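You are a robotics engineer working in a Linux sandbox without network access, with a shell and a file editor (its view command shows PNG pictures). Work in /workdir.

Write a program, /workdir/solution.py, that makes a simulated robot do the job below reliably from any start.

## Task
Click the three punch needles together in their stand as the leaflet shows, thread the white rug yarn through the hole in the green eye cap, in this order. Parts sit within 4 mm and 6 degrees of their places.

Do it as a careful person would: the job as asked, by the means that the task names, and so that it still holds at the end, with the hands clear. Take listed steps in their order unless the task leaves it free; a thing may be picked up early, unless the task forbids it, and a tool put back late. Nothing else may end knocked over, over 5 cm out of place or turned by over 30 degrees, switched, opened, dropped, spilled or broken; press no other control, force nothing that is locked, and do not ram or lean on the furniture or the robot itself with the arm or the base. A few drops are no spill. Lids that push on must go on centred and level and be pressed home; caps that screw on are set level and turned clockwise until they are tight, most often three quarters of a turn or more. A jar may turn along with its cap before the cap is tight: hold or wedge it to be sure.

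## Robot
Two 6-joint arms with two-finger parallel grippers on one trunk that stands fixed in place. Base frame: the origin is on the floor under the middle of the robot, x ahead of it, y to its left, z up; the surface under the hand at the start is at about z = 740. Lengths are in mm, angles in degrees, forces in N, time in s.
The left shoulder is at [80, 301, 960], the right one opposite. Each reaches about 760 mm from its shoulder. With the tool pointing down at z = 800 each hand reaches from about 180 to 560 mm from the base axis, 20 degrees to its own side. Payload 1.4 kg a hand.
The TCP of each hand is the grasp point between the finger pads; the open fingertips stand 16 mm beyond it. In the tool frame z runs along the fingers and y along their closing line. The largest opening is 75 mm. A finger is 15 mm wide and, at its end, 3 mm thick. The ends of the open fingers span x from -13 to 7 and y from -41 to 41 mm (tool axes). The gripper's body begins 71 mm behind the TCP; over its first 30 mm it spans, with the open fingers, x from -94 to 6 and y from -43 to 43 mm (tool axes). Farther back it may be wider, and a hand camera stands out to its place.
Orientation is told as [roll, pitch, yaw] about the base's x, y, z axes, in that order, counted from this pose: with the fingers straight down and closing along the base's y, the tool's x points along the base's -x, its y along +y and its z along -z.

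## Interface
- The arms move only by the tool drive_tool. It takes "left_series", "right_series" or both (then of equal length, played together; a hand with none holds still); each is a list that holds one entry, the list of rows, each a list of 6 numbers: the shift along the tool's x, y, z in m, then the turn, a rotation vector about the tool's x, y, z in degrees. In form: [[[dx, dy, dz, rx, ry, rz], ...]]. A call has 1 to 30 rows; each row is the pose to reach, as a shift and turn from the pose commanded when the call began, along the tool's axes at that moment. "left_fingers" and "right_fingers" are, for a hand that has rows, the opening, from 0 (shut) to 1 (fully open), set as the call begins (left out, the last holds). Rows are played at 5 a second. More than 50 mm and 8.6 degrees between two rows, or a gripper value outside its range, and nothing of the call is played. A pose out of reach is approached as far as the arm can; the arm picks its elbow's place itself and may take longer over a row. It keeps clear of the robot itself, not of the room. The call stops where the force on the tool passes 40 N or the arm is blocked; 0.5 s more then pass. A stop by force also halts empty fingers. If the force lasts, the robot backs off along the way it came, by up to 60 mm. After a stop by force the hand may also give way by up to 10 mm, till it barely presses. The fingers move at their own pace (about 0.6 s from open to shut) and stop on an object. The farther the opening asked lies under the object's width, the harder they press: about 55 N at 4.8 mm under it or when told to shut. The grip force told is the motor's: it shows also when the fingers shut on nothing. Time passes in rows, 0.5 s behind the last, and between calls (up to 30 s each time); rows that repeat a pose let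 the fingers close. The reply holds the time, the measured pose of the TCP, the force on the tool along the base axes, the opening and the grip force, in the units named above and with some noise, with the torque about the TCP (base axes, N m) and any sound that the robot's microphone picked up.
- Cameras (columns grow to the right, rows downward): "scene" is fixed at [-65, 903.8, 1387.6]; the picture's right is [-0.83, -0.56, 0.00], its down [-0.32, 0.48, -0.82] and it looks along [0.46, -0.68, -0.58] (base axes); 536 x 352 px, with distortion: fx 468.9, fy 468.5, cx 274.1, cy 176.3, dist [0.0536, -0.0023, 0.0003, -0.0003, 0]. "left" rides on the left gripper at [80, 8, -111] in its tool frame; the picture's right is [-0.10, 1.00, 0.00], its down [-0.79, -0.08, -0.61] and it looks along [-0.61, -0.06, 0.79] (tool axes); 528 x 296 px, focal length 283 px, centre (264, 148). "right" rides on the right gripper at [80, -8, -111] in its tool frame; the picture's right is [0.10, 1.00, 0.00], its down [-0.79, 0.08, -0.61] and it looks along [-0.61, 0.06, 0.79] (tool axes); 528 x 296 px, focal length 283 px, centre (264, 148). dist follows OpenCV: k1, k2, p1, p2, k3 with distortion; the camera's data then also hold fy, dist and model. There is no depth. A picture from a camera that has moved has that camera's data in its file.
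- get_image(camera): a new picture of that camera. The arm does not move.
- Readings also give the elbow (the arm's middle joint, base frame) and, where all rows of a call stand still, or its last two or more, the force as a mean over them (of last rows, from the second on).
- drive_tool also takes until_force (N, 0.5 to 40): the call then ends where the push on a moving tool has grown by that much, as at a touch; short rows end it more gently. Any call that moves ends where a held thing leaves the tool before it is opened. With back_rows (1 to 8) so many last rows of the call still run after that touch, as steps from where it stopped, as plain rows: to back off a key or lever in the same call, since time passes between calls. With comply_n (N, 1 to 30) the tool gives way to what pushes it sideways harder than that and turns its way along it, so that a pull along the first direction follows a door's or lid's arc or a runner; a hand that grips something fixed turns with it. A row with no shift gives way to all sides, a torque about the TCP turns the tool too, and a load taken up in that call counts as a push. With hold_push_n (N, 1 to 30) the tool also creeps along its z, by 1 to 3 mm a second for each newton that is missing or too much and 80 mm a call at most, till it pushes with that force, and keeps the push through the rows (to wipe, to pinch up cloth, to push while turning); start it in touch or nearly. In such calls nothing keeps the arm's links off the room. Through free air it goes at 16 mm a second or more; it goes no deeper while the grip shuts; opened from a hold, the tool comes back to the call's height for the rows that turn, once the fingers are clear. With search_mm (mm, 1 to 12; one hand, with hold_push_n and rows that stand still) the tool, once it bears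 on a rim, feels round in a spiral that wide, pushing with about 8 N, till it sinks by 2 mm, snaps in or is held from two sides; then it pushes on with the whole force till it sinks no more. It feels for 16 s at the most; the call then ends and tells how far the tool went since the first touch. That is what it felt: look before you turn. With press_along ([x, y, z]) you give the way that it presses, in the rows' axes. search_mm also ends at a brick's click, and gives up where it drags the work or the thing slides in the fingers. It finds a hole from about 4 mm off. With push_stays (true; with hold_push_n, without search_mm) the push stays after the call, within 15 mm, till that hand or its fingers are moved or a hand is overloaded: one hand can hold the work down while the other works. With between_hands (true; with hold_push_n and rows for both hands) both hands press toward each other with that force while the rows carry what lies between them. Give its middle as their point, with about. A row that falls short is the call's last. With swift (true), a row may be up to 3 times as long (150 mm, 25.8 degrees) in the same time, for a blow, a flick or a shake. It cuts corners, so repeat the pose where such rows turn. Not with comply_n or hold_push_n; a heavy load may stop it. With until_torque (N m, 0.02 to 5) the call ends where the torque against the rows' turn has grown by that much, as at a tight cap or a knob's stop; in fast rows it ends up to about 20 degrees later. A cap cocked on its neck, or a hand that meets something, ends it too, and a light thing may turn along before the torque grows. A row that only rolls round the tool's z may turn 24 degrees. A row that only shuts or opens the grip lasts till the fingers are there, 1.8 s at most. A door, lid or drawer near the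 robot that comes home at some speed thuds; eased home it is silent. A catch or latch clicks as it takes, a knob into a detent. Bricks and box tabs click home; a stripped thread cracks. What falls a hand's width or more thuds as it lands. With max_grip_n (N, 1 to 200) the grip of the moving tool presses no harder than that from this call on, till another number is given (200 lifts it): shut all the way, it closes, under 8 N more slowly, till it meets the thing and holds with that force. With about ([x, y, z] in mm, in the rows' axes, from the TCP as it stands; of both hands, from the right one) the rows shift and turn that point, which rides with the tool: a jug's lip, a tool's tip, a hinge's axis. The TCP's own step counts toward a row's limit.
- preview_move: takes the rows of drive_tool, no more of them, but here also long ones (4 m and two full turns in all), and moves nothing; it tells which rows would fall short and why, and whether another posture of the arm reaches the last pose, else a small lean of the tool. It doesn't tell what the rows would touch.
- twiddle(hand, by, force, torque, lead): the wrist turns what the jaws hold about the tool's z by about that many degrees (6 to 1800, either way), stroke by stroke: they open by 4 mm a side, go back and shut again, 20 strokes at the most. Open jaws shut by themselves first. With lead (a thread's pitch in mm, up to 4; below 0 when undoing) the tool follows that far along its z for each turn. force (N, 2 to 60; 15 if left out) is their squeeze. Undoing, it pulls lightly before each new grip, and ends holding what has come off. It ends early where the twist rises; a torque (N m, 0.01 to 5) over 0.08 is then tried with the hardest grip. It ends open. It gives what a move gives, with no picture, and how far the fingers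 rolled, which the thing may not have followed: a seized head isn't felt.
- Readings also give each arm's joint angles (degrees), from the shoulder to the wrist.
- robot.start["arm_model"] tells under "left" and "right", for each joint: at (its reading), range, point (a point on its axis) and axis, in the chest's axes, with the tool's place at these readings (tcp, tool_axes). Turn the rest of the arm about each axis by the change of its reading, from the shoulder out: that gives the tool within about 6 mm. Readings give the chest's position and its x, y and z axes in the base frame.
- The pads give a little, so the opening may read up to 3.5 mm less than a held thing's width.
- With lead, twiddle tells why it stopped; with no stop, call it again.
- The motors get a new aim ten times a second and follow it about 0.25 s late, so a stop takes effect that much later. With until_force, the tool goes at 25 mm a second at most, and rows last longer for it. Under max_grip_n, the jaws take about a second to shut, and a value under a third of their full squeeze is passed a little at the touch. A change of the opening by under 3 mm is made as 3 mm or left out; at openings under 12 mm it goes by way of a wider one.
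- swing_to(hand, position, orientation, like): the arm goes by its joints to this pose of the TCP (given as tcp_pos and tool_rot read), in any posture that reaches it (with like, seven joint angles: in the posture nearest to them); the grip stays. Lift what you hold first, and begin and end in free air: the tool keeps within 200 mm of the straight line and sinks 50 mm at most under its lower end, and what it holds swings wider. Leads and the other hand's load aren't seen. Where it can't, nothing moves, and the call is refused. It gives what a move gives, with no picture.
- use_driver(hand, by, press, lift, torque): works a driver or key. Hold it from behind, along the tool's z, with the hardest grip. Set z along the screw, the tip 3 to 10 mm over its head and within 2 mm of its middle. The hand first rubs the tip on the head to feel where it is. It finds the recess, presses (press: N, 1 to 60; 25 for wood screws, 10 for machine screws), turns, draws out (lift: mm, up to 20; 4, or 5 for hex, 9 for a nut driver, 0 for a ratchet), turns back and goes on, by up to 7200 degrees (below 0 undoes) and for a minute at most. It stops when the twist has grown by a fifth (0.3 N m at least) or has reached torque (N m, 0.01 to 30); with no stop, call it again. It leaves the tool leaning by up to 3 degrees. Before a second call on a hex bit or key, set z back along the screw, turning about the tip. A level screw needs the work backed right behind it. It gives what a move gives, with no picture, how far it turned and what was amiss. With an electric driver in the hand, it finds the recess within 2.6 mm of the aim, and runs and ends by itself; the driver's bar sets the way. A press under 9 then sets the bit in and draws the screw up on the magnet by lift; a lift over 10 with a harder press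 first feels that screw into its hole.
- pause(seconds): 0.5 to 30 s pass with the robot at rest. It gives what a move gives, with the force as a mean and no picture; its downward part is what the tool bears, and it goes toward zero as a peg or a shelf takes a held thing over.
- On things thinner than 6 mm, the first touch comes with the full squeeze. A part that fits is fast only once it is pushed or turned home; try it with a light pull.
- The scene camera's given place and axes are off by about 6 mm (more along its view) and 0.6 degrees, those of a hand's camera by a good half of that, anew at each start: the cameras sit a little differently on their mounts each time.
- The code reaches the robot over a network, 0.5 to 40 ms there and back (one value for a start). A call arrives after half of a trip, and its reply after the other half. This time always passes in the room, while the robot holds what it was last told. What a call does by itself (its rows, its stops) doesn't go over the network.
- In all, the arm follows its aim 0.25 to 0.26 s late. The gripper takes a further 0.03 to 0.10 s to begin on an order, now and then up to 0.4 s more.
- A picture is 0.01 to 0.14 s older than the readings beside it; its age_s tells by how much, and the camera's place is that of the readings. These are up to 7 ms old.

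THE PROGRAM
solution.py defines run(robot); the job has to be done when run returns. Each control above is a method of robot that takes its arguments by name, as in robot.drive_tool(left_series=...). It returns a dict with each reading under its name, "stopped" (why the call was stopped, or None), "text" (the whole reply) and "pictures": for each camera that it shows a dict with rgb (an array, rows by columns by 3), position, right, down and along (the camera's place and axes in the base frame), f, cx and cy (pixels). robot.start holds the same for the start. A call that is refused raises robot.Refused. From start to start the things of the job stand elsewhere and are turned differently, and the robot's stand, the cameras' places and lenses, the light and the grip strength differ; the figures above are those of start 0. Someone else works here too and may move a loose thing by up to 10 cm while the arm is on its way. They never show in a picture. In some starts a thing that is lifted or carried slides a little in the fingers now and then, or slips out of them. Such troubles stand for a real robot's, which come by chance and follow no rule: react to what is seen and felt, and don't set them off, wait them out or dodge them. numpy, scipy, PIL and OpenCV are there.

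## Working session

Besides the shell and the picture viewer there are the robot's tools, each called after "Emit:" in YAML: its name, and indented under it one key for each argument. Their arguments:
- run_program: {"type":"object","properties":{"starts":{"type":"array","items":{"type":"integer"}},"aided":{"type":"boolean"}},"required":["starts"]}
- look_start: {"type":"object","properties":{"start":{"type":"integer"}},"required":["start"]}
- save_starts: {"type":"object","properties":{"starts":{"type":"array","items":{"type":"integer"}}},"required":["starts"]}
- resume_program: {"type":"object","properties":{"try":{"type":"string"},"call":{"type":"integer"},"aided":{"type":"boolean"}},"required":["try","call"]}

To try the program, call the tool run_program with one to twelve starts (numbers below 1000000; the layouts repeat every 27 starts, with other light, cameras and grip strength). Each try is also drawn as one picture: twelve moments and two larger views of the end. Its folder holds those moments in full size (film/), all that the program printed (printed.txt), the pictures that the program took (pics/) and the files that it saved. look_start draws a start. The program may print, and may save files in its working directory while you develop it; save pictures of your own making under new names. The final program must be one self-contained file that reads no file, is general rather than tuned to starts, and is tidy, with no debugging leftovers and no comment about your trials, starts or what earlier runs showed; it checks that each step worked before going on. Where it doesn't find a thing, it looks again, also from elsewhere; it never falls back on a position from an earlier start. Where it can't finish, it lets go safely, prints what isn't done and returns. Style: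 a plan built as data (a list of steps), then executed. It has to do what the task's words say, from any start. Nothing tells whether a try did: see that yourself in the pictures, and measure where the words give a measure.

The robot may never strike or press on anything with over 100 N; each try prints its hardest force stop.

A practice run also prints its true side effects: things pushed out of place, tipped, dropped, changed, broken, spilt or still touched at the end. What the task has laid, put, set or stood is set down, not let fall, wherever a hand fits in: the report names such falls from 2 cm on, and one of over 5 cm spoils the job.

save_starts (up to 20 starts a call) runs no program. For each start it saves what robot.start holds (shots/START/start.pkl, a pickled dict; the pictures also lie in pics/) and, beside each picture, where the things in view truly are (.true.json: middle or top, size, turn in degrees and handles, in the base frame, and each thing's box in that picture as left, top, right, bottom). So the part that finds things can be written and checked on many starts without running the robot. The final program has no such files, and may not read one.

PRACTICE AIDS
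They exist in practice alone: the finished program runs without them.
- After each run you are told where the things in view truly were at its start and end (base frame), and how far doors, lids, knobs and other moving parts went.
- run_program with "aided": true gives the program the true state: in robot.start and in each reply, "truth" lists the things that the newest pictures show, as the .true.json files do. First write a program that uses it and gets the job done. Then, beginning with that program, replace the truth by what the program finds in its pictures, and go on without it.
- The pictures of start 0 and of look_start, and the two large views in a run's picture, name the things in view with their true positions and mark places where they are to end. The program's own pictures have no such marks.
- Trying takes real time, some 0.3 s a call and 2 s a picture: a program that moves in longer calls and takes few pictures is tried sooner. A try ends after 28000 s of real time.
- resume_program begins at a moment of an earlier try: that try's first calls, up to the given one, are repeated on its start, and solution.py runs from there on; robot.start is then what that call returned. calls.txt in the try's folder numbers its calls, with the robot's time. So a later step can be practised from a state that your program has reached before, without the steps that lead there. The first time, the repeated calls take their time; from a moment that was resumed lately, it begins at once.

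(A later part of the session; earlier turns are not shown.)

```bash
cd /workdir; cat src/p6*.py src/p7*.py
```

```text
# ---------------------------------------------------------------- moving an arm

DEAD_BAND = np.array([0.25, 0.85, 0.48, 0.46, 0.39, 0.39])  # degrees by which friction holds a joint off its aim
PLAY = np.array([0.19, 0.06, 0.02, 0.04, 0.08, 0.08])  # degrees of slack behind the motor
SCATTER = np.array([0.12, 0.2, 0.15, 0.18, 0.12, 0.12])  # degrees by which a short step of a joint misses
STRICT, LAX = np.array([1, 1, 0.6, 0.7, 0.7, 0.5]), np.array([1, 1, 1, 0.18, 0.18, 0.18])  # weights on shift and turn
STIFFNESS = np.radians([75.0, 75, 75, 15, 11, 11])  # N m for each degree
FULL_GAP = 75.0


class Trouble(Exception):
    """A step did not work out."""


class Arm:
    """Drives one arm along true paths, making up for the friction and slack of its joints."""

    def __init__(self, robot, hand, belief):
        self.robot, self.hand, self.belief = robot, hand, belief
        self.slack, self.snaps, self.bumps, self.grip = np.zeros(6), 0, [], None
        self.read(robot.start)
        self.aim = self.motor.copy()
        self.opening = self.gap

    def read(self, reply):
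        def reading(name):
            return reply[f"{self.hand}_{name}"]

        self.told = pose(told_rotation(reading("tool_rot")), reading("tcp_pos"))
        self.motor = np.delete(reading("joint angles"), 2)
        self.sharpen(self.told)
        self.gap = reading("finger_gap")
        self.force = np.array(reply.get(f"{self.hand}_mean force") or reading("ft_force"))
        self.torque = np.array(reading("ft_torque"))
        self.text = reply["text"]
        self.snaps += "snap" in str(reply.get("heard"))

    def sharpen(self, told):
        """A told pose gives the joint angles more finely than their own readings."""
        exact = solve_joints(self.hand, told)
        if np.all(np.abs(exact - self.motor) < 0.6):
            self.motor = exact

    @property
    def q(self):
        return self.motor - self.slack

    @property
    def tool(self):
        return self.belief.tool(self.hand, self.q)

    def joints_for(self, T, near=None):
        """Joint angles that put the true tool at poses T; NaN where there are none."""
        q = np.broadcast_to(self.q if near is None else near, T.shape[:-2] + (6,))
        for _ in range(4):
            found = solve_joints(self.hand, T @ inverse(self.belief.tool(self.hand, q)) @ forward(self.hand, q))
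            q = np.where(np.isnan(found), q, found)
        return found

    def send(self, aims, **options):
        """Play joint aims as rows, with more between those that lie too far apart."""
        aims = np.vstack([self.aim, aims])
        steps = offset_of(forward(self.hand, aims[:-1]), forward(self.hand, aims[1:]))
        counts = 1 + np.maximum(norm(steps[:, :3]) / 44, norm(steps[:, 3:]) / 7.6).astype(int)
        aims = np.vstack([np.linspace(a, b, count + 1)[1:] for a, b, count in zip(aims, aims[1:], counts)])
        for rows in np.split(aims, range(30, len(aims), 30)):
            before = self.motor
            moves = offset_of(forward(self.hand, self.aim), forward(self.hand, rows)) * [1e-3, 1e-3, 1e-3, 1, 1, 1]
            reply = self.robot.drive_tool(**{f"{self.hand}_series": [moves.tolist()]}, **options)
            self.read(reply)
            self.slack = np.clip(self.slack + self.motor - before, -PLAY, PLAY)
            self.belief.travel(self.hand, np.abs(self.motor - before).sum())
            self.aim = rows[-1].copy()
            if reply["stopped"] or "out of reach" in self.text:
                self.aim = self.motor.copy()
                self.bumps.append(self.tool)
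                raise Trouble(f"the {self.hand} arm stopped short")

    def follow(self, path, free=True, **options):
        """Take the joints through a path, a row for each of its points; free says that it ends in free air."""
        for begin in range(0, len(path), 29):
            lead = np.clip(self.aim - self.q, -DEAD_BAND - PLAY, DEAD_BAND + PLAY)
            turning, run, aims = self.q, np.zeros(6), []
            for q in path[begin:begin + 29]:
                step = np.where(np.abs(q - turning) > 0.03, q - turning, 0)
                lead = np.where(step != 0, np.sign(step) * (DEAD_BAND + PLAY), lead)
                run = np.where(step * run < 0, step, run + step)
                turning = turning + step
                aims.append(turning + lead)
            self.send(np.array(aims + aims[-1:]), **options)
            self.slack = np.where(np.abs(run) > 0.6, np.sign(run) * PLAY, self.slack)
            if begin + 29 >= len(path):
                self.come_to_rest()
            if free and norm(self.force) < 8:
                off = self.motor + (np.abs(run) > 0.6) * np.sign(run) * DEAD_BAND - self.aim
                usual = np.where(np.abs(run) > 0.6, 0.3, DEAD_BAND + 0.3)
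                self.aim += off - np.clip(off, -usual, usual)

    def paced(self, path, pace):
        """Rows along a finely divided joint path, easing in and out; pace is the longest step in mm."""
        tools = forward(self.hand, path)
        steps = offset_of(tools[:-1], tools[1:])
        effort = np.max([norm(steps[:, :3]) / pace, norm(steps[:, 3:]) / min(5.8, 0.4 * pace),
                         np.abs(np.diff(path, axis=0)).max(-1) / 8], 0)
        done = np.concatenate([[0], np.cumsum(effort + 1e-9)])
        count = int(done[-1] + 1.5) + 1
        speed = np.minimum(1, np.minimum(np.arange(count) + 0.8, np.arange(count)[::-1] + 0.8) / 2)
        marks = np.cumsum(speed) / speed.sum() * done[-1]
        return np.column_stack([np.interp(marks, done, angles) for angles in path.T])

    def swing(self, stations, pace=32.0):
        """Go by the joints through the given postures."""
        rows, last = [], self.q
        for q in stations:
            rows.append(self.paced(np.linspace(last, q, 24), pace))
            last = q
        self.follow(np.vstack(rows))

    def slide(self, *goals, pace=12.0, **options):
        """Take the tool along straight lines through true poses."""
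        rows, last = [], self.tool
        for goal in goals:
            path = self.joints_for(blend(last, goal, np.linspace(0, 1, 16)))
            if not joint_room(path[1:]).min() > -1.5:
                raise Trouble(f"the {self.hand} arm cannot reach along that line")
            rows.append(self.paced(path, pace))
            last = goal
        self.follow(np.vstack(rows), **options)

    def miss(self, goal, point):
        """The shift of a point of the tool and the turn, in base axes, that are still missing to a true pose."""
        return np.concatenate([carry(goal, point) - carry(self.tool, point), turn_of(rot(goal) @ rot(self.tool).T)])

    def rates(self, point):
        """Shift of a point of the tool (mm) and turn (degrees) in base axes for a degree of each joint."""
        J = jacobian(self.hand, self.q)
        lever = spin(rot(self.tool), point)
        return np.vstack([np.radians(1000 * J[:3] + np.cross(J[3:].T, lever).T), J[3:]])

    def creep(self, goal, point=(0, 0, 0), weights=STRICT, rows=1):
        """One short step toward a true pose, by as few joints as will do, since each one that moves adds scatter."""
        J, miss = self.rates(point) * weights[:, None], self.miss(goal, point) * weights
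        used = np.array(list(itertools.product((0, 1), repeat=6)))
        steps = np.linalg.pinv(J * used[:, None]) @ miss * used
        step = steps[np.argmin(norm(steps @ J.T - miss) ** 2 + used @ (SCATTER * norm(J.T)) ** 2)]
        way, lead = np.sign(step), self.aim - self.motor
        lead = np.where(way * lead > 0.6 * DEAD_BAND, lead, way * DEAD_BAND)
        taut = np.where(step != 0, self.q + way * PLAY + lead, self.aim)
        if step.any():
            self.send(np.linspace(taut + step, taut, rows)[::-1])

    def settle(self, goal, point=(0, 0, 0), within=0.6, weights=STRICT, give=0.0):
        """Creep on until a point of the tool is where a true pose has it; each try is content with a little less.

        Where the tool bears on something, the pose rises by up to give.
        """
        for allowed in within + 0.07 * np.arange(16):
            if norm(self.miss(goal, point) * weights * [1, 1, 1, 0.6, 0.6, 0.6]) < allowed:
                break
            if give > 0 and self.force[2] > 6:
                goal, give = shifted(goal, 1.2 * UP), give - 1.2
            self.creep(goal, point, weights)
            if norm(self.force) > 12 and norm(self.miss(goal, point)[:3]) > 2.5:
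                self.bumps.append(self.tool)
                raise Trouble(f"something is in the way of the {self.hand} hand")

    def lean(self, force, goal, point):
        """One step toward pressing straight down with a force at a point of the tool, which keeps the goal's attitude."""
        J = self.rates(point)
        torque = np.degrees(J[:3].T @ np.clip(self.force - force * UP, -5, 5)) / 1000
        upright = np.linalg.solve(J, self.miss(goal, point) * [0.3, 0.3, 0, 0.5, 0.5, 0.5])
        aims = np.linspace(self.aim, self.aim + 0.7 * torque / STIFFNESS + upright, 4)
        self.send(aims[[1, 2, 3, 3, 3, 3]])

    def hold_still(self, rows=3, **options):
        self.send(np.tile(self.aim, (rows, 1)), **options)

    def come_to_rest(self):
        """A stretched arm goes on swaying after a move."""
        for _ in range(4 if self.q[2] < 48 else 0):
            before = self.motor
            self.hold_still(2)
            if np.abs(self.motor - before).max() < 0.4:
                break

    def set_fingers(self, opening):
        if opening != self.opening or abs(self.gap - opening) > 3:
            self.opening = opening
            self.hold_still(1, **{f"{self.hand}_fingers": float(np.clip(opening / FULL_GAP, 0, 1))})
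# ---------------------------------------------------------------- the work place: arms, cameras and what is known

PARK = np.array([-55.0, -10, 110, 70, 90, 0])
UNSURVEYED = [Box(at(700, 200, TABLE), np.array([1100, 1600, 170])),
              Box(pose(about(1, -54), [740, 200, 873]), np.array([440, 800, 60])),
              Box(at(900, 200, 880), np.array([300, 800, 280]))]


class Cell:
    def __init__(self, robot):
        self.robot = robot
        first = {name: Picture(data, name) for name, data in robot.start["pictures"].items()}
        self.belief = Belief(first["scene"].told, {})
        self.arms = {hand: Arm(robot, hand, self.belief) for hand in HANDS}
        self.told_mounts = {hand: inverse(self.arms[hand].told) @ first[hand].told for hand in HANDS}
        self.belief.mounts.update(self.told_mounts)
        self.gains = {hand: white_balance(first[hand].rgb) for hand in HANDS}
        self.furniture = {"unsurveyed": UNSURVEYED}
        self.last_seen, self.span, self.border, self.stand_misses = {}, None, 0.0, 0
        self.clicked, self.block_home = set(), None
        self.yarn = self.yarn_map = None  # its line on the table from the free end on, and all that has been seen of it
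        self.yarn_fold = None  # where it was last let go: what looks like an end there is a fold
        self.yarn_hand = self.pinch = self.held = None  # who holds it, how, and the shape of the end before the fingers
        self.threaded = None  # the direction in which it passes through the eye
        self.rng = np.random.default_rng(0)

    @property
    def postures(self):
        return {hand: arm.q for hand, arm in self.arms.items()}

    def known(self):
        return [name for name in THINGS if name in self.belief.frames]

    def place(self, name):
        return self.belief.place(name, self.postures)

    def parent(self, name):
        return self.belief.frames[name][0]

    def held_by(self, hand):
        return [name for name in self.known() if self.parent(name) == hand]

    def is_empty(self, hand):
        return not self.held_by(hand) and self.yarn_hand != hand

    def is_seated(self, name):
        return name in self.known() and self.parent(name) in THINGS

    def borne_by(self, name):
        return [other for other in self.known() if self.parent(other) == name]

    def forget(self, name):
        """Give up a part's place, and the places of those on it."""
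        for other in self.borne_by(name):
            self.forget(other)
        self.last_seen[name] = pos(self.place(name))
        del self.belief.frames[name]

    def thing(self, name):
        """A thing with those of its features that the parts put together leave in sight."""
        thing = THINGS[name]
        if name == "stand":
            filled = [PARTS[point].colour for point in self.borne_by(name)]
            return replace(thing, drums=[drum for drum in thing.drums if not drum.bare or drum.colour not in filled])
        if self.parent(name) == "stand":
            stub = [Drum(thing.colour, 7, 17, 3, slants=(0, 36), bare=True)]
            return replace(thing, drums=[] if self.borne_by(name) else stub)
        return thing

    def shape(self, name):
        return THINGS[name].shape(self.place(name))

    def shapes(self, skip=()):
        """The things and the furniture, as obstacles."""
        things = [self.shape(name) for name in self.known() if name not in skip]
        return things + [shape for name, shapes in self.furniture.items() if name not in skip for shape in shapes]

    @contextmanager
    def supposing(self, shapes, name="supposed"):
        """For a while, count some more shapes as obstacles, or others for a piece of furniture."""
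        real, self.furniture = self.furniture, {**self.furniture, name: shapes}
        try:
            yield
        finally:
            self.furniture = real

    def boxes(self):
        return [self.shape("stand"), *self.furniture["point block"], *self.furniture["skein"]]

    def screens(self):
        """The furniture that can hide a part from a camera."""
        return self.furniture.get("point block", []) + self.furniture.get("leaflet", [])[:1]

    def arm_shapes(self, hand):
        arm = self.arms[hand]
        return arm_shapes(hand, arm.q, arm.tool, arm.gap)

    def parked_shapes(self, hand):
        return arm_shapes(hand, PARK, self.belief.tool(hand, PARK), FULL_GAP)

    def obstacles(self, hand):
        return self.shapes(self.held_by(hand)) + self.arm_shapes(OTHER[hand])

    def hand_balls(self, hand):
        """The gripper and what it holds."""
        balls = [gripper_balls(hand, self.arms[hand].gap)]
        balls += [part_balls(THINGS[name], self.belief.relative(name)) for name in self.held_by(hand)]
        return np.vstack(balls)

    def arm_balls(self, hand, q, balls):
        """Centres and radii of the balls of a hand and its arm."""
        links, radii = link_balls(hand, q)
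        return np.concatenate([carry(self.belief.tool(hand, q), balls[:, :3]), links], -2), np.append(balls[:, 3], radii)

    def rooms(self, hand, q, obstacles, balls, reach):
        """How far each ball of the hand and the arm stays from the table, the trunk and the obstacles."""
        points, radii = self.arm_balls(hand, q, balls)
        rooms = np.minimum(clearance(points, radii, obstacles, reach), points[..., 2] - radii - TABLE)
        rooms[..., -1] = np.minimum(rooms[..., -1], 2 * body_room(hand, q, balls) - 20)
        return rooms

    def room(self, hand, q, obstacles, balls=None, reach=40.0):
        return self.rooms(hand, q, obstacles, self.hand_balls(hand) if balls is None else balls, reach).min(-1)

    def route(self, hand, goal, margin=22.0):
        """Postures that lead an arm to goal by straight joint moves, or None."""
        arm, obstacles, balls = self.arms[hand], self.obstacles(hand), self.hand_balls(hand)
        ends = np.array([arm.q, goal])
        tight = self.room(hand, ends, obstacles, balls)

        def free(a, b):
            way = np.linspace(a, b, 4 + int(np.abs(a - b) @ [0.5, 0.5, 0.4, 0.25, 0.2, 0.1]))
            gone = np.abs(way[:, None] - ends) @ [1, 1, 0.8, 0.5, 0.4, 0.2]
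            needed = np.minimum(margin, (np.minimum(0.8 * tight, tight) - 0.5 + 0.7 * gone).min(-1))
            return np.all(self.room(hand, way, obstacles, balls, margin + 1) >= needed)

        if free(*ends):
            return [goal]
        tools = self.belief.tool(hand, ends)
        lifts = self.rng.uniform([-120, -60, 30], [30, 60, 220], (30, 1, 3))
        mixed = ends[0] + self.rng.uniform(-0.1, 1.1, (120, 6)) * (ends[1] - ends[0])
        extra = np.vstack([arm.joints_for(shifted(tools, lifts)).reshape(-1, 6),
                           mixed + self.rng.normal([0, -20, 0, 5, 0, 0], [8, 18, 20, 20, 12, 10], (120, 6))])
        extra = extra[joint_room(extra) > 2]
        nodes = np.vstack([ends, extra[self.room(hand, extra, obstacles, balls, margin + 6) > margin + 5]])
        costs, checked = norm((nodes[:, None] - nodes) * [1, 1, 1, 0.7, 0.6, 0.4]) + 8, set()
        for _ in range(150):
            previous = dijkstra(costs, indices=0, return_predecessors=True)[1]
            if previous[1] < 0:
                break
            chain = [1]
            while chain[0] != 0:
                chain.insert(0, previous[chain[0]])
            for a, b in zip(chain, chain[1:]):
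                if (a, b) not in checked and not free(nodes[a], nodes[b]):
                    costs[a, b] = costs[b, a] = 0
                    break
                checked.add((a, b))
            else:
                return list(nodes[chain[1:]])
        return None

    def go(self, hand, goal, pace=32.0):
        """Take an arm to a posture round everything that is known."""
        if not joint_room(goal) > -1.5:
            raise Trouble(f"the {hand} arm cannot reach there")
        if not self.get_to(hand, goal, pace):
            raise Trouble(f"no free way for the {hand} arm")

    def get_to(self, hand, goal, pace=32.0):
        """The same, but tells whether there was a way."""
        if np.abs(goal - self.arms[hand].q).max() < 0.5:
            return True
        if stations := self.route(hand, goal) or self.route(hand, goal, 10.0):
            self.arms[hand].swing(stations, pace)
        return bool(stations)

    def park(self, hand):
        if np.abs(self.arms[hand].q - PARK).max() > 3:
            self.go(hand, PARK)

    def snap(self, hand):
        picture = Picture(self.robot.get_image(camera=hand)["pictures"][hand], hand)
        self.arms[hand].sharpen(picture.told @ inverse(self.told_mounts[hand]))
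        picture.rgb *= self.gains[hand]
        picture.gap, picture.postures = self.arms[hand].gap, self.postures
        self.situate(picture)
        return picture

    def situate(self, picture):
        picture.place = self.belief.camera(picture)
        picture.screens = gripper_screens(self.belief.mounts[picture.camera], picture.gap)

    def viewpoints(self, hand, targets, distances, slants, count, obstacles, balls=None, margin=25.0):
        """Random free postures in which a hand's camera has a target in the clear upper middle of its view."""
        draw = self.rng.uniform
        slant = np.radians(draw(*slants, count))[:, None]
        ways = heading(draw(0, 360, count)) * np.sin(slant) - UP * np.cos(slant)
        aims = np.atleast_2d(targets)[self.rng.integers(len(np.atleast_2d(targets)), size=count)]
        cameras = pose(frame_along(ways) @ about(2, draw(0, 360, count)) @ about(0, -14),
                       aims - ways * np.exp(draw(*np.log(distances), count))[:, None])
        tools = cameras @ inverse(self.belief.mounts[hand])
        q = self.arms[hand].joints_for(tools[joint_room(solve_joints(hand, tools)) > 0][:4000])
        q = q[joint_room(q) > 6]
        q = q[self.room(hand, q, obstacles, balls, margin + 1) > margin]
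        return q, self.belief.tool(hand, q) @ self.belief.mounts[hand]

    def check_stand(self, misses=2):
        if self.stand_misses >= misses:
            raise Trouble("the stand is not where it was")

    def bring_camera(self, target, slants, hands, rate, keep_off=()):
        """Bring the camera of an empty hand close to a spot, with a free line of sight; gives that hand, or None.

        rate weighs the lines of sight. With both hands to choose from, the other one is parked.
        """
        offers = []
        for hand in hands:
            obstacles = self.shapes() + self.parked_shapes(OTHER[hand]) if len(hands) > 1 else self.obstacles(hand)
            balls = np.vstack([gripper_balls(hand, gap) for gap in (0, FULL_GAP)])
            q, cameras = self.viewpoints(hand, target, (130, 430), slants, 30000, obstacles, balls, 20.0)
            apart = clearance(*self.arm_balls(hand, q, balls), keep_off, 43).min(-1) > 42
            q, cameras = q[apart], cameras[apart]
            sights, distances = unit(target - pos(cameras)), norm(target - pos(cameras))
            lines = target - sights[:, None] * np.geomspace(35, 170, 12)[:, None]
            scores = np.clip(clearance(lines, 0, obstacles, 15).min(-1) / 12, 0.01, 1) * rate(sights) / distances
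            scores *= np.minimum(joint_room(q) / 14, 1) / (1 + norm(q - self.arms[hand].q) / 500)
            offers += [(scores[k], hand, q[k]) for k in np.argsort(-scores)[:4]]
        for _, hand, q in sorted(offers, key=lambda offer: -offer[0]):
            if len(hands) > 1:
                self.park(OTHER[hand])
            if self.get_to(hand, q):
                self.arms[hand].set_fingers(FULL_GAP)
                return hand
        return None

    def view(self, target, slants, hands=HANDS, rate=lambda sights: 1, keep_off=()):
        """Look at a spot from close by."""
        for angles in (slants, (0, 80)):
            if hand := self.bring_camera(target, angles, hands, rate, keep_off):
                return self.look(hand)
        raise Trouble("no camera can be brought near")

    def sight(self, picture, name, doubt, shapes, tipped=0):
        """Look for a thing's outline in a picture near where it is believed to be."""
        thing, guess = self.thing(name), self.belief.place(name, picture.postures) @ nudge([0, 0, 0, 0, tipped, 0])
        blur = 2.5 * math.sqrt(np.trace(doubt[:3, :3]) / 2) * picture.f[0] / norm(picture.local(pos(guess)))
        if blur > 6:
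            guess = rough_fit(picture, guess, thing.drums, min(1.2 * blur, 24))
        width = np.clip(2 + blur, 3, 6)
        floor = np.diag(np.square([0.7, 0.7, 0.7, 0.7, 0.7, 0.7]))
        place, (edges,) = fit_outline(lambda place, span: [thing.trace(picture, place, span, shapes)], guess,
                                      np.linalg.inv(3 * doubt + floor), (width, max(width / 2, 2.5), 2))
        return Sighting(edges, place)

    def sightings(self, picture, names=None):
        """What a picture confirms of the known things, and which it should show but does not."""
        known = self.known()
        places = {name: self.belief.place(name, picture.postures) for name in known}
        names = [name for name in names or known if self.thing(name).drums
                 and picture.shows(carry(places[name], THINGS[name].middles()), -15).any()
                 and norm(picture.local(pos(places[name]))) < 650]
        found, missed, other_hand = {}, [], OTHER[picture.camera]
        fixed = self.screens() + arm_shapes(
            other_hand, picture.postures[other_hand], self.belief.place(other_hand, picture.postures), self.arms[other_hand].gap)
        for name, doubt in self.belief.doubts(picture, names).items():
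            shapes = [THINGS[other].shape(places[other]) for other in known if other != name]
            tips = (0, -14, 14) if self.parent(name) in HANDS and doubt[4, 4] > 36 else (0,)
            sighting = max((self.sight(picture, name, doubt, shapes + fixed, tipped) for tipped in tips),
                           key=lambda seen: seen.hits)
            r = sighting.residuals(inverse(picture.place) @ places[name])
            surprise = r @ np.linalg.solve(sighting.root @ doubt @ sighting.root.T + np.eye(6), r)
            if sighting.hits >= max(10, 0.45 * sighting.looked) and surprise < 40:
                found[name] = sighting
            elif sighting.looked >= 20:
                missed.append(name)
        return found, missed

    def on_stand(self, names):
        return [name for name in names if name == "stand" or self.is_seated(name)]

    def follow_stand(self, picture):
        """Allow for a small shift of the stand, if a picture then shows much more of it and of what it bears."""
        firm = self.belief.cov.copy()
        self.belief.loosen("stand", (3.5, 3.5, 0, 0, 0, 2))
        found, missed = self.sightings(picture)
        if len(self.on_stand(found)) >= len(self.on_stand(picture.found)) + 2 > 2 * len(self.on_stand(missed)):
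            picture.found, picture.missed = found, missed
        else:
            self.belief.cov = firm

    def look(self, hand, new_hold=False):
        """Take a picture and learn from it; it keeps the names of what it found and missed.

        What the hand itself holds always looks the same to it, so that counts only once for each hold.
        """
        picture = self.snap(hand)
        self.study(picture, new_hold)
        return picture

    def study(self, picture, new_hold):
        picture.found, picture.missed = self.sightings(picture)
        if len(self.on_stand(picture.missed)) >= max(2, len(self.on_stand(picture.found))):
            self.follow_stand(picture)
        if news := {name: seen for name, seen in picture.found.items() if new_hold or self.parent(name) != picture.camera}:
            self.belief.absorb([(picture, news)], rounds=3)
        if self.on_stand(picture.found):
            self.stand_misses = 0
        elif "stand" in picture.missed:
            self.stand_misses += 1
```

```bash
cd /workdir; cat src/pa*.py
```

```text
# ---------------------------------------------------------------- taking, seating and clicking a part

PRESS_FORCES = (5, 9, 12, 15, 17, 19, 21, 24, 27, 30, 30)
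EASY_ENOUGH = 0.22
SLIDING = (3.5, 0.1, 3.5, 0.3, 9, 0)  # mm and degrees by which a part may shift in the fingers


def read_eye(cell, name, hands=HANDS):
    """Look at a cap from above and turn its frame along the hole of its eye."""
    target = carry(cell.place(name), EYE_CENTRE * UP)
    picture = cell.view(target, (0, 40), hands, lambda sights: 1 / (1 + (angle_between(sights, -UP) / 12) ** 2))
    if name not in picture.found:
        return False
    cell.belief.roll(name, eye_roll(picture, cell.place(name), PARTS[name].colour))
    return True


def seen_in_place(cell, name):
    """Whether a part shows where it is believed to be, from any of a few sides."""
    target, rate = carry(cell.place(name), cell.thing(name).middles().mean(0)), lambda sights: 1
    slants = (0, 45) if cell.parent(name) is None else (0, 30) if PARTS[name].kind == "point" else (48, 70)
    for _ in range(4):
        picture = cell.view(target, slants, rate=rate)
        if name in picture.found:
            return True
        rate = from_elsewhere(picture, target)
    return False


def check_place(cell, name):
    """Make sure by sight that a part is where it should be, and else give up its place."""
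    if not seen_in_place(cell, name):
        cell.check_stand(2 if cell.parent(name) else math.inf)
        cell.forget(name)
        raise Trouble(f"the {name} is not where it should be")


def close_on(cell, name, grasp):
    """Come down round a part, looking at it on the way, and shut the fingers on it."""
    hand, arm, grip, hold = grasp.hand, cell.arms[grasp.hand], grasp.grip, hold_for(grasp.grip, grasp.pitch)

    def target(height):
        return raised(as_gripped(cell.place(name), grip, grasp.roll) @ inverse(hold), height)

    for checked in (False, True):
        cell.park(OTHER[hand])
        arm.set_fingers(grip.opening)
        cell.go(hand, arm.joints_for(target(HOVER)))
        missed = name in cell.look(hand).missed
        if checked or not (cell.stand_misses if cell.parent(name) else missed):
            break
        check_place(cell, name)
    arm.slide(*[target(CLEAR)] * grip.spare, target(10))
    cell.look(hand)
    arm.slide(target(1), free=False)
    arm.settle(target(-1.5 * grip.spare), grip.pad, 1.0, give=3.5 + 1.5 * grip.spare)
    arm.grip = grip
    arm.set_fingers(0)
    arm.hold_still(2)
    if not max(grip.width - 3.5, 1) < arm.gap < grip.width + 1.5 + abs(grip.skew) / 3:
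        arm.bumps.append(arm.tool)
        raise Trouble(f"the fingers did not shut on the {name}")


def let_go(cell, hand, opening):
    """Open a hand and lift it clear."""
    arm = cell.arms[hand]
    arm.set_fingers(opening)
    arm.slide(*from_above(arm.tool)[1:])


def check_hold(cell, name):
    """Make sure that a part is still in the fingers."""
    arm = cell.arms[cell.parent(name)]
    if arm.gap < arm.grip.width / 3:
        cell.forget(name)
        raise Trouble(f"the {name} slipped out of the fingers")
    cell.belief.loosen(name, (0.25, 0.02, 0.25, 0.05, 0.7, 0))


def pick(cell, name, grasp):
    arm = cell.arms[grasp.hand]
    close_on(cell, name, grasp)
    hold = inverse(arm.tool) @ as_gripped(cell.place(name), grasp.grip, grasp.roll)
    hold = pose(about(1, math.degrees(math.atan2(hold[0, 2], hold[2, 2]))), pos(hold) * [1, 0, 1])
    cell.belief.put(name, hold, (1, 0.4, 1, 0.7, 3, 0.01), grasp.hand)
    cell.clicked.discard(name)
    arm.slide(shifted(arm.tool, HOVER * UP))
    check_hold(cell, name)
    cell.look(grasp.hand, new_hold=True)


def sink(arm, target, point, down_to):
    """Lower a point of the tool in short steps to a height over its target; gives the height that it got to."""
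    for _ in range(14):
        height = -arm.miss(target(0), point)[2]
        if height < down_to or arm.force[2] > 7:
            break
        arm.creep(target(max(height - 2.5, down_to - 1.2)), point, rows=3)
    return height


def lay_down(cell, name, place):
    """Set a held part down on the table."""
    hand, part = cell.parent(name), PARTS[name]
    arm = cell.arms[hand]

    def target(height):
        return shifted(place @ inverse(cell.belief.relative(name)), height * UP)

    cell.go(hand, arm.joints_for(target(HOVER)))
    check_hold(cell, name)
    cell.look(hand)
    arm.slide(target(6))
    sink(arm, target, arm.grip.pad, 1.8)
    cell.belief.put(name, *resting(part, place))
    let_go(cell, hand, arm.grip.opening)


def bring_watcher(cell, hand, spot, lowered):
    """Have the other hand's camera look at a spot from the side, clear of a hand on its way down; gives the cameras."""
    arm = cell.arms[hand]
    own = pos(arm.tool @ cell.belief.mounts[hand])
    keep_off = cell.arm_shapes(hand) + arm_shapes(hand, arm.joints_for(lowered), lowered, arm.grip.opening) + [Rod(own, spot, 0)]

    def rate(sights):
        return (0.3 + norm(np.cross(sights, unit(spot - own))) ** 2) * np.minimum(0.4 - sights[:, 2], 1)

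    return [OTHER[hand], hand] if cell.bring_camera(spot, (35, 80), (OTHER[hand],), rate, keep_off) else [hand]


def seat(cell, name, grasp):
    """Lower a held part onto what it belongs on, watched by the other hand's camera, and let go of it."""
    hand, part, support = cell.parent(name), PARTS[name], support_of(name)
    arm, watcher, snaps = cell.arms[hand], OTHER[hand], cell.arms[hand].snaps
    scores = sum(seat_options(cell, hand, name, hold) * weight
                 for hold, weight in ((cell.belief.relative(name), 1), (hold_for(grasp.grip, grasp.pitch), 0.1)))
    scores = ndimage.uniform_filter1d(scores, 3, mode="wrap") * (scores > 0)
    roll = ROLLS[np.argmax(scores * (ROLLS % 180 == grasp.roll % 180) if part.kind == "cap" else scores)]
    enter, aim, enough = {"point": (NEEDLE[part.colour], 7, 14), "handle": (10, 2.2, 3.7), "cap": (7, 2.2, 3.7)}[part.kind]

    def target(height):
        return shifted(rolled(seat_of(cell, name), roll) @ inverse(cell.belief.relative(name)), height * UP)

    def mouth():
        return carry(cell.belief.relative(name), [0, 0, part.stages[0, 0]])

    cell.go(hand, arm.joints_for(target(enter + 25)))
    for attempt in range(3):
        check_hold(cell, name)
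        cell.look(hand)
        arm.slide(target(enter + 12))
        eyes = bring_watcher(cell, hand, carry(arm.tool, mouth()) - 6 * UP, target(0))
        pictures = [cell.look(eye) for eye in eyes]
        if attempt or not any(name in picture.found for picture in pictures[:1 if name in pictures[0].missed else 2]):
            cell.belief.loosen(name, SLIDING)
            if not any([name in cell.look(eye, new_hold=True).found for eye in eyes]):
                raise Trouble(f"the {name} does not sit in the fingers as it did")
        cell.check_stand()
        for _ in range(2):
            arm.settle(target(enter + 4), mouth(), 0.8)
            check_hold(cell, name)
            for eye in eyes:
                cell.look(eye)
        arm.settle(target(enter + 3), mouth(), 1.0)
        if part.kind == "point":
            arm.slide(target(enter - 7), free=False, pace=4)
            if -arm.miss(target(enter - 7), mouth())[2] < 4:
                arm.slide(target(8), free=False, pace=6)
        if sink(arm, target, mouth(), aim) < enough:
            break
        arm.slide(target(enter + 15))
    else:
        raise Trouble(f"the {name} does not go on")
    check_hold(cell, name)
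    arm.set_fingers(GRIPS[part.kind].opening)
    cell.belief.put(name, seat_on_support(name), (0.5, 0.5, 0.1 if part.kind == "point" else 1, 0.8, 0.8, 0.01), support)
    cell.park(watcher)
    arm.slide(shifted(arm.tool, HOVER * UP))
    if arm.snaps > snaps:
        cell.clicked.add(name)


def make_handy(cell, name, colours):
    """Move a part to a better place while that is possible, if the needles of some colours would bar the way to it."""
    feet = [carry(cell.place("stand"), [*HOLES[colour], 0]) for colour in colours]
    needles = [Rod(foot, foot + 110 * UP, 14) for foot in feet]
    for _ in range(2):
        if name not in cell.known():
            locate(cell, name)
        with cell.supposing(needles):
            later = best_score(pick_grasps(cell, name))
        grasps = pick_grasps(cell, name) if later < EASY_ENOUGH else []
        if not grasps or grasps[0].score < 1.5 * later:
            return
        locate(cell, name)
        grasps, table = pick_grasps(cell, name), seat_table(cell, name)
        with cell.supposing(needles):
            rated = relay_places(cell, name, table)
        if grasps and (relay := plan_relay(cell, name, grasps, rated))[0].score > later:
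            pick(cell, name, relay[0])
            lay_down(cell, name, relay[1])


def found_on_seat(cell, name):
    """Whether a part sits where it belongs; one that was lost from sight near there is looked for again."""
    seat_spot = pos(seat_of(cell, name))
    if name not in cell.known() and norm(cell.last_seen.get(name, np.zeros(3)) - seat_spot) < 60:
        cell.belief.put(name, seat_on_support(name), (1.5, 1.5, 3, 3, 3, 0.01), support_of(name))
        if not seen_in_place(cell, name):
            cell.forget(name)
    return cell.is_seated(name)


def check_support(cell, name):
    """Make sure that what a part belongs on is still in its place."""
    if support_of(name) in PARTS and not found_on_seat(cell, name):
        check_place(cell, support_of(name))


def shove(cell, way):
    """Come down behind a thing with shut fingers and push it along."""
    arm, back, end = cell.arms[way.hand], -RUN_UP * unit(way.push), shifted(way.tool, way.push)
    cell.park(OTHER[way.hand])
    arm.set_fingers(0)
    cell.go(way.hand, arm.joints_for(raised(shifted(way.tool, back), HOVER)))
    cell.look(way.hand)
    arm.slide(*from_above(shifted(way.tool, back))[1::-1])
    arm.slide(end, free=False, pace=4)
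    for _ in range(3):
        arm.creep(end, FINGER_TIP.mean(0), LAX, 4)
    arm.slide(*from_above(shifted(end, back)))


def best_shove(cell, name, shape, gains):
    """Of some pushes, each with the ease of a grasp after it, the one that is best all in all; None if none is easy."""
    offers = [(plan_shove(cell, hand, name, shape, push), later) for push, later in gains for hand in HANDS]
    offers = [(both(2 * way.score, later), way) for way, later in offers if way.score > 0.05]
    return max(offers, key=lambda offer: offer[0], default=(0, None))[1]


def block_pushes(cell):
    """Pushes that take the point block to a free place not far from where it stood, and its shape there."""
    block = cell.furniture["point block"][0]
    corners = np.array(list(itertools.product(np.linspace(-0.5, 0.5, 25), np.linspace(-0.5, 0.5, 7), [-0.3]))) * block.size
    for way in np.vstack([rot(block.place).T[:2], -rot(block.place).T[:2]]):
        length = min(SHOVE, SHOVE - (pos(block.place) - cell.block_home) @ way)
        moved = Box(shifted(block.place, length * way), block.size)
        spots = carry(moved.place, corners)
        if (length > 12 and norm(pos(moved.place) - cell.block_home) < SHOVE + 3
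                and clearance(spots[block.distance(spots) > 4], 0, cell.shapes(["point block"])).min() > 0):
            yield length * way, moved


def shove_block(cell, name, present):
    """Push the point block a little aside, if that makes a part beside it much easier to take; tells whether it did."""
    block, gains = cell.furniture["point block"][0], []
    if present > 0.15 or block.distance(pos(cell.place(name))) > 140:
        return False
    for push, moved in block_pushes(cell):
        with cell.supposing([moved], "point block"):
            gains.append((push, best_score(pick_grasps(cell, name))))
    if way := best_shove(cell, "point block", block, [gain for gain in gains if gain[1] > 2 * present]):
        moved = Box(shifted(block.place, way.push), block.size)
        cell.furniture["point block"] = [block, moved]
        shove(cell, way)
        cell.furniture["point block"] = [moved]
        find_block(cell)
    return bool(way)


def shove_part(cell, name, present):
    """Push a part that the fingers can hardly get round to where they can; tells whether it did."""
    if present > 0.02:
        return False
    balls, gains = part_balls(PARTS[name], cell.place(name)), []
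    for push in SHOVE * heading(np.arange(0, 360, 30)):
        if clearance(balls[:, :3] + [[push / 2], [push]], balls[:, 3], cell.shapes([name])).min() > -3:
            gains.append((push, best_score(pick_grasps(cell, name, push)) + 0.01 * (push[0] < -SHOVE / 3)))
    gains = sorted((gain for gain in gains if gain[1] > 2 * present), key=lambda gain: -gain[1])
    if way := best_shove(cell, name, cell.shape(name), gains[:5]):
        shove(cell, way)
        cell.belief.put(name, *resting(PARTS[name], shifted(cell.place(name), way.push)))
    return bool(way)


def get_at(cell, name):
    """Find a loose part and, if need be, make room round it; gives the grasps by which it can be taken."""
    for shoves_left in (2, 1, 0):
        locate(cell, name)
        if PARTS[name].kind == "cap":
            read_eye(cell, name)
        grasps, may_shove = pick_grasps(cell, name), shoves_left and pos(cell.place(name))[2] < TABLE + 30
        if not (may_shove and any(action(cell, name, best_score(grasps)) for action in (shove_block, shove_part))):
            break
    if not grasps:
        raise Trouble(f"no hand can get at the {name}")
    return grasps


def take_to_seat(cell, name):
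    """Take a part, if need be by way of a better place on the table, and seat it."""
    for relays_left in (2, 1, 0):
        grasps, table = get_at(cell, name), seat_table(cell, name)
        grasp = best_direct(grasps, table)
        if grasp.score > EASY_ENOUGH or not relays_left:
            break
        carrier, place = plan_relay(cell, name, grasps, relay_places(cell, name, table))
        if carrier.score < 0.5 * min(grasps[0].score, EASY_ENOUGH):
            carrier, place = plan_relay(cell, name, grasps, relay_places(cell, name, table, 6000))
        if carrier.score < 1.5 * grasp.score:
            break
        pick(cell, name, carrier)
        lay_down(cell, name, place)
    if grasp.score <= 0:
        raise Trouble(f"no hand can both take and seat the {name}")
    pick(cell, name, grasp)
    seat(cell, name, grasp)


def set_in_place(cell, name):
    if not found_on_seat(cell, name):
        take_to_seat(cell, name)
    check_place(cell, name)


def click(cell, name):
    """Press a part home until it is heard to snap in."""
    if name in cell.clicked:
        return
    grasp, grip = plan_press(cell, name), PRESS_GRIPS[PARTS[name].kind]
    arm = cell.arms[grasp.hand]
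    close_on(cell, name, grasp)
    rest, goal, snaps = arm.aim.copy(), arm.tool, arm.snaps
    for force in PRESS_FORCES:
        arm.lean(force, goal, grip.pad)
        if arm.snaps > snaps:
            cell.clicked.add(name)
            break
    arm.send(np.linspace(arm.aim, rest, 6)[1:])
    let_go(cell, grasp.hand, grip.opening)
    cell.belief.put(name, seat_on_support(name), (0.2, 0.2, 0.2, 0.3, 0.3, 0.01), support_of(name))
    if name not in cell.clicked:
        check_place(cell, name)
        raise Trouble(f"the {name} did not click")


def eye_error(cell, name):
    """By how many degrees a cap's eye is turned from standing across the stand, as the middle one of three looks."""
    errors = []
    for _ in range(5):
        if len(errors) < 3 and read_eye(cell, name):
            errors.append(bearing(rot(cell.place(name))[:, 0]) - bearing(rot(cell.place("stand"))[:, 0]))
    if not errors:
        check_place(cell, name)
        raise Trouble(f"the eye of the {name} cannot be made out")
    cell.belief.put(name, seat_on_support(name), (0.2, 0.2, 0.2, 0.3, 0.3, 0.01), support_of(name))
    return wrap(errors[0] + np.median(wrap(np.subtract(errors, errors[0]), 180)), 180)


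def square_eye(cell, name):
    """Turn a needle by its cap until the eye stands as the leaflet shows it."""
    grip = PRESS_GRIPS["cap"]
    for allowed in (2.2, 2.2, 2.4, 2.6, 2.8, 3, 3.2, 3.5):
        error = eye_error(cell, name)
        if abs(error) < allowed:
            return
        grasp = plan_press(cell, name)
        arm = cell.arms[grasp.hand]
        close_on(cell, name, grasp)
        pivot = at(*carry(arm.tool, grip.pad))
        turns = np.linspace(0, -np.clip(error, -20, 20), 2 + int(min(abs(error), 20) / 5))[1:]
        for goal in rolled(pivot, turns) @ inverse(pivot) @ arm.tool:
            arm.creep(goal, grip.pad, rows=4)
        let_go(cell, grasp.hand, grip.opening)
    raise Trouble(f"the eye of the {name} does not come square")
```

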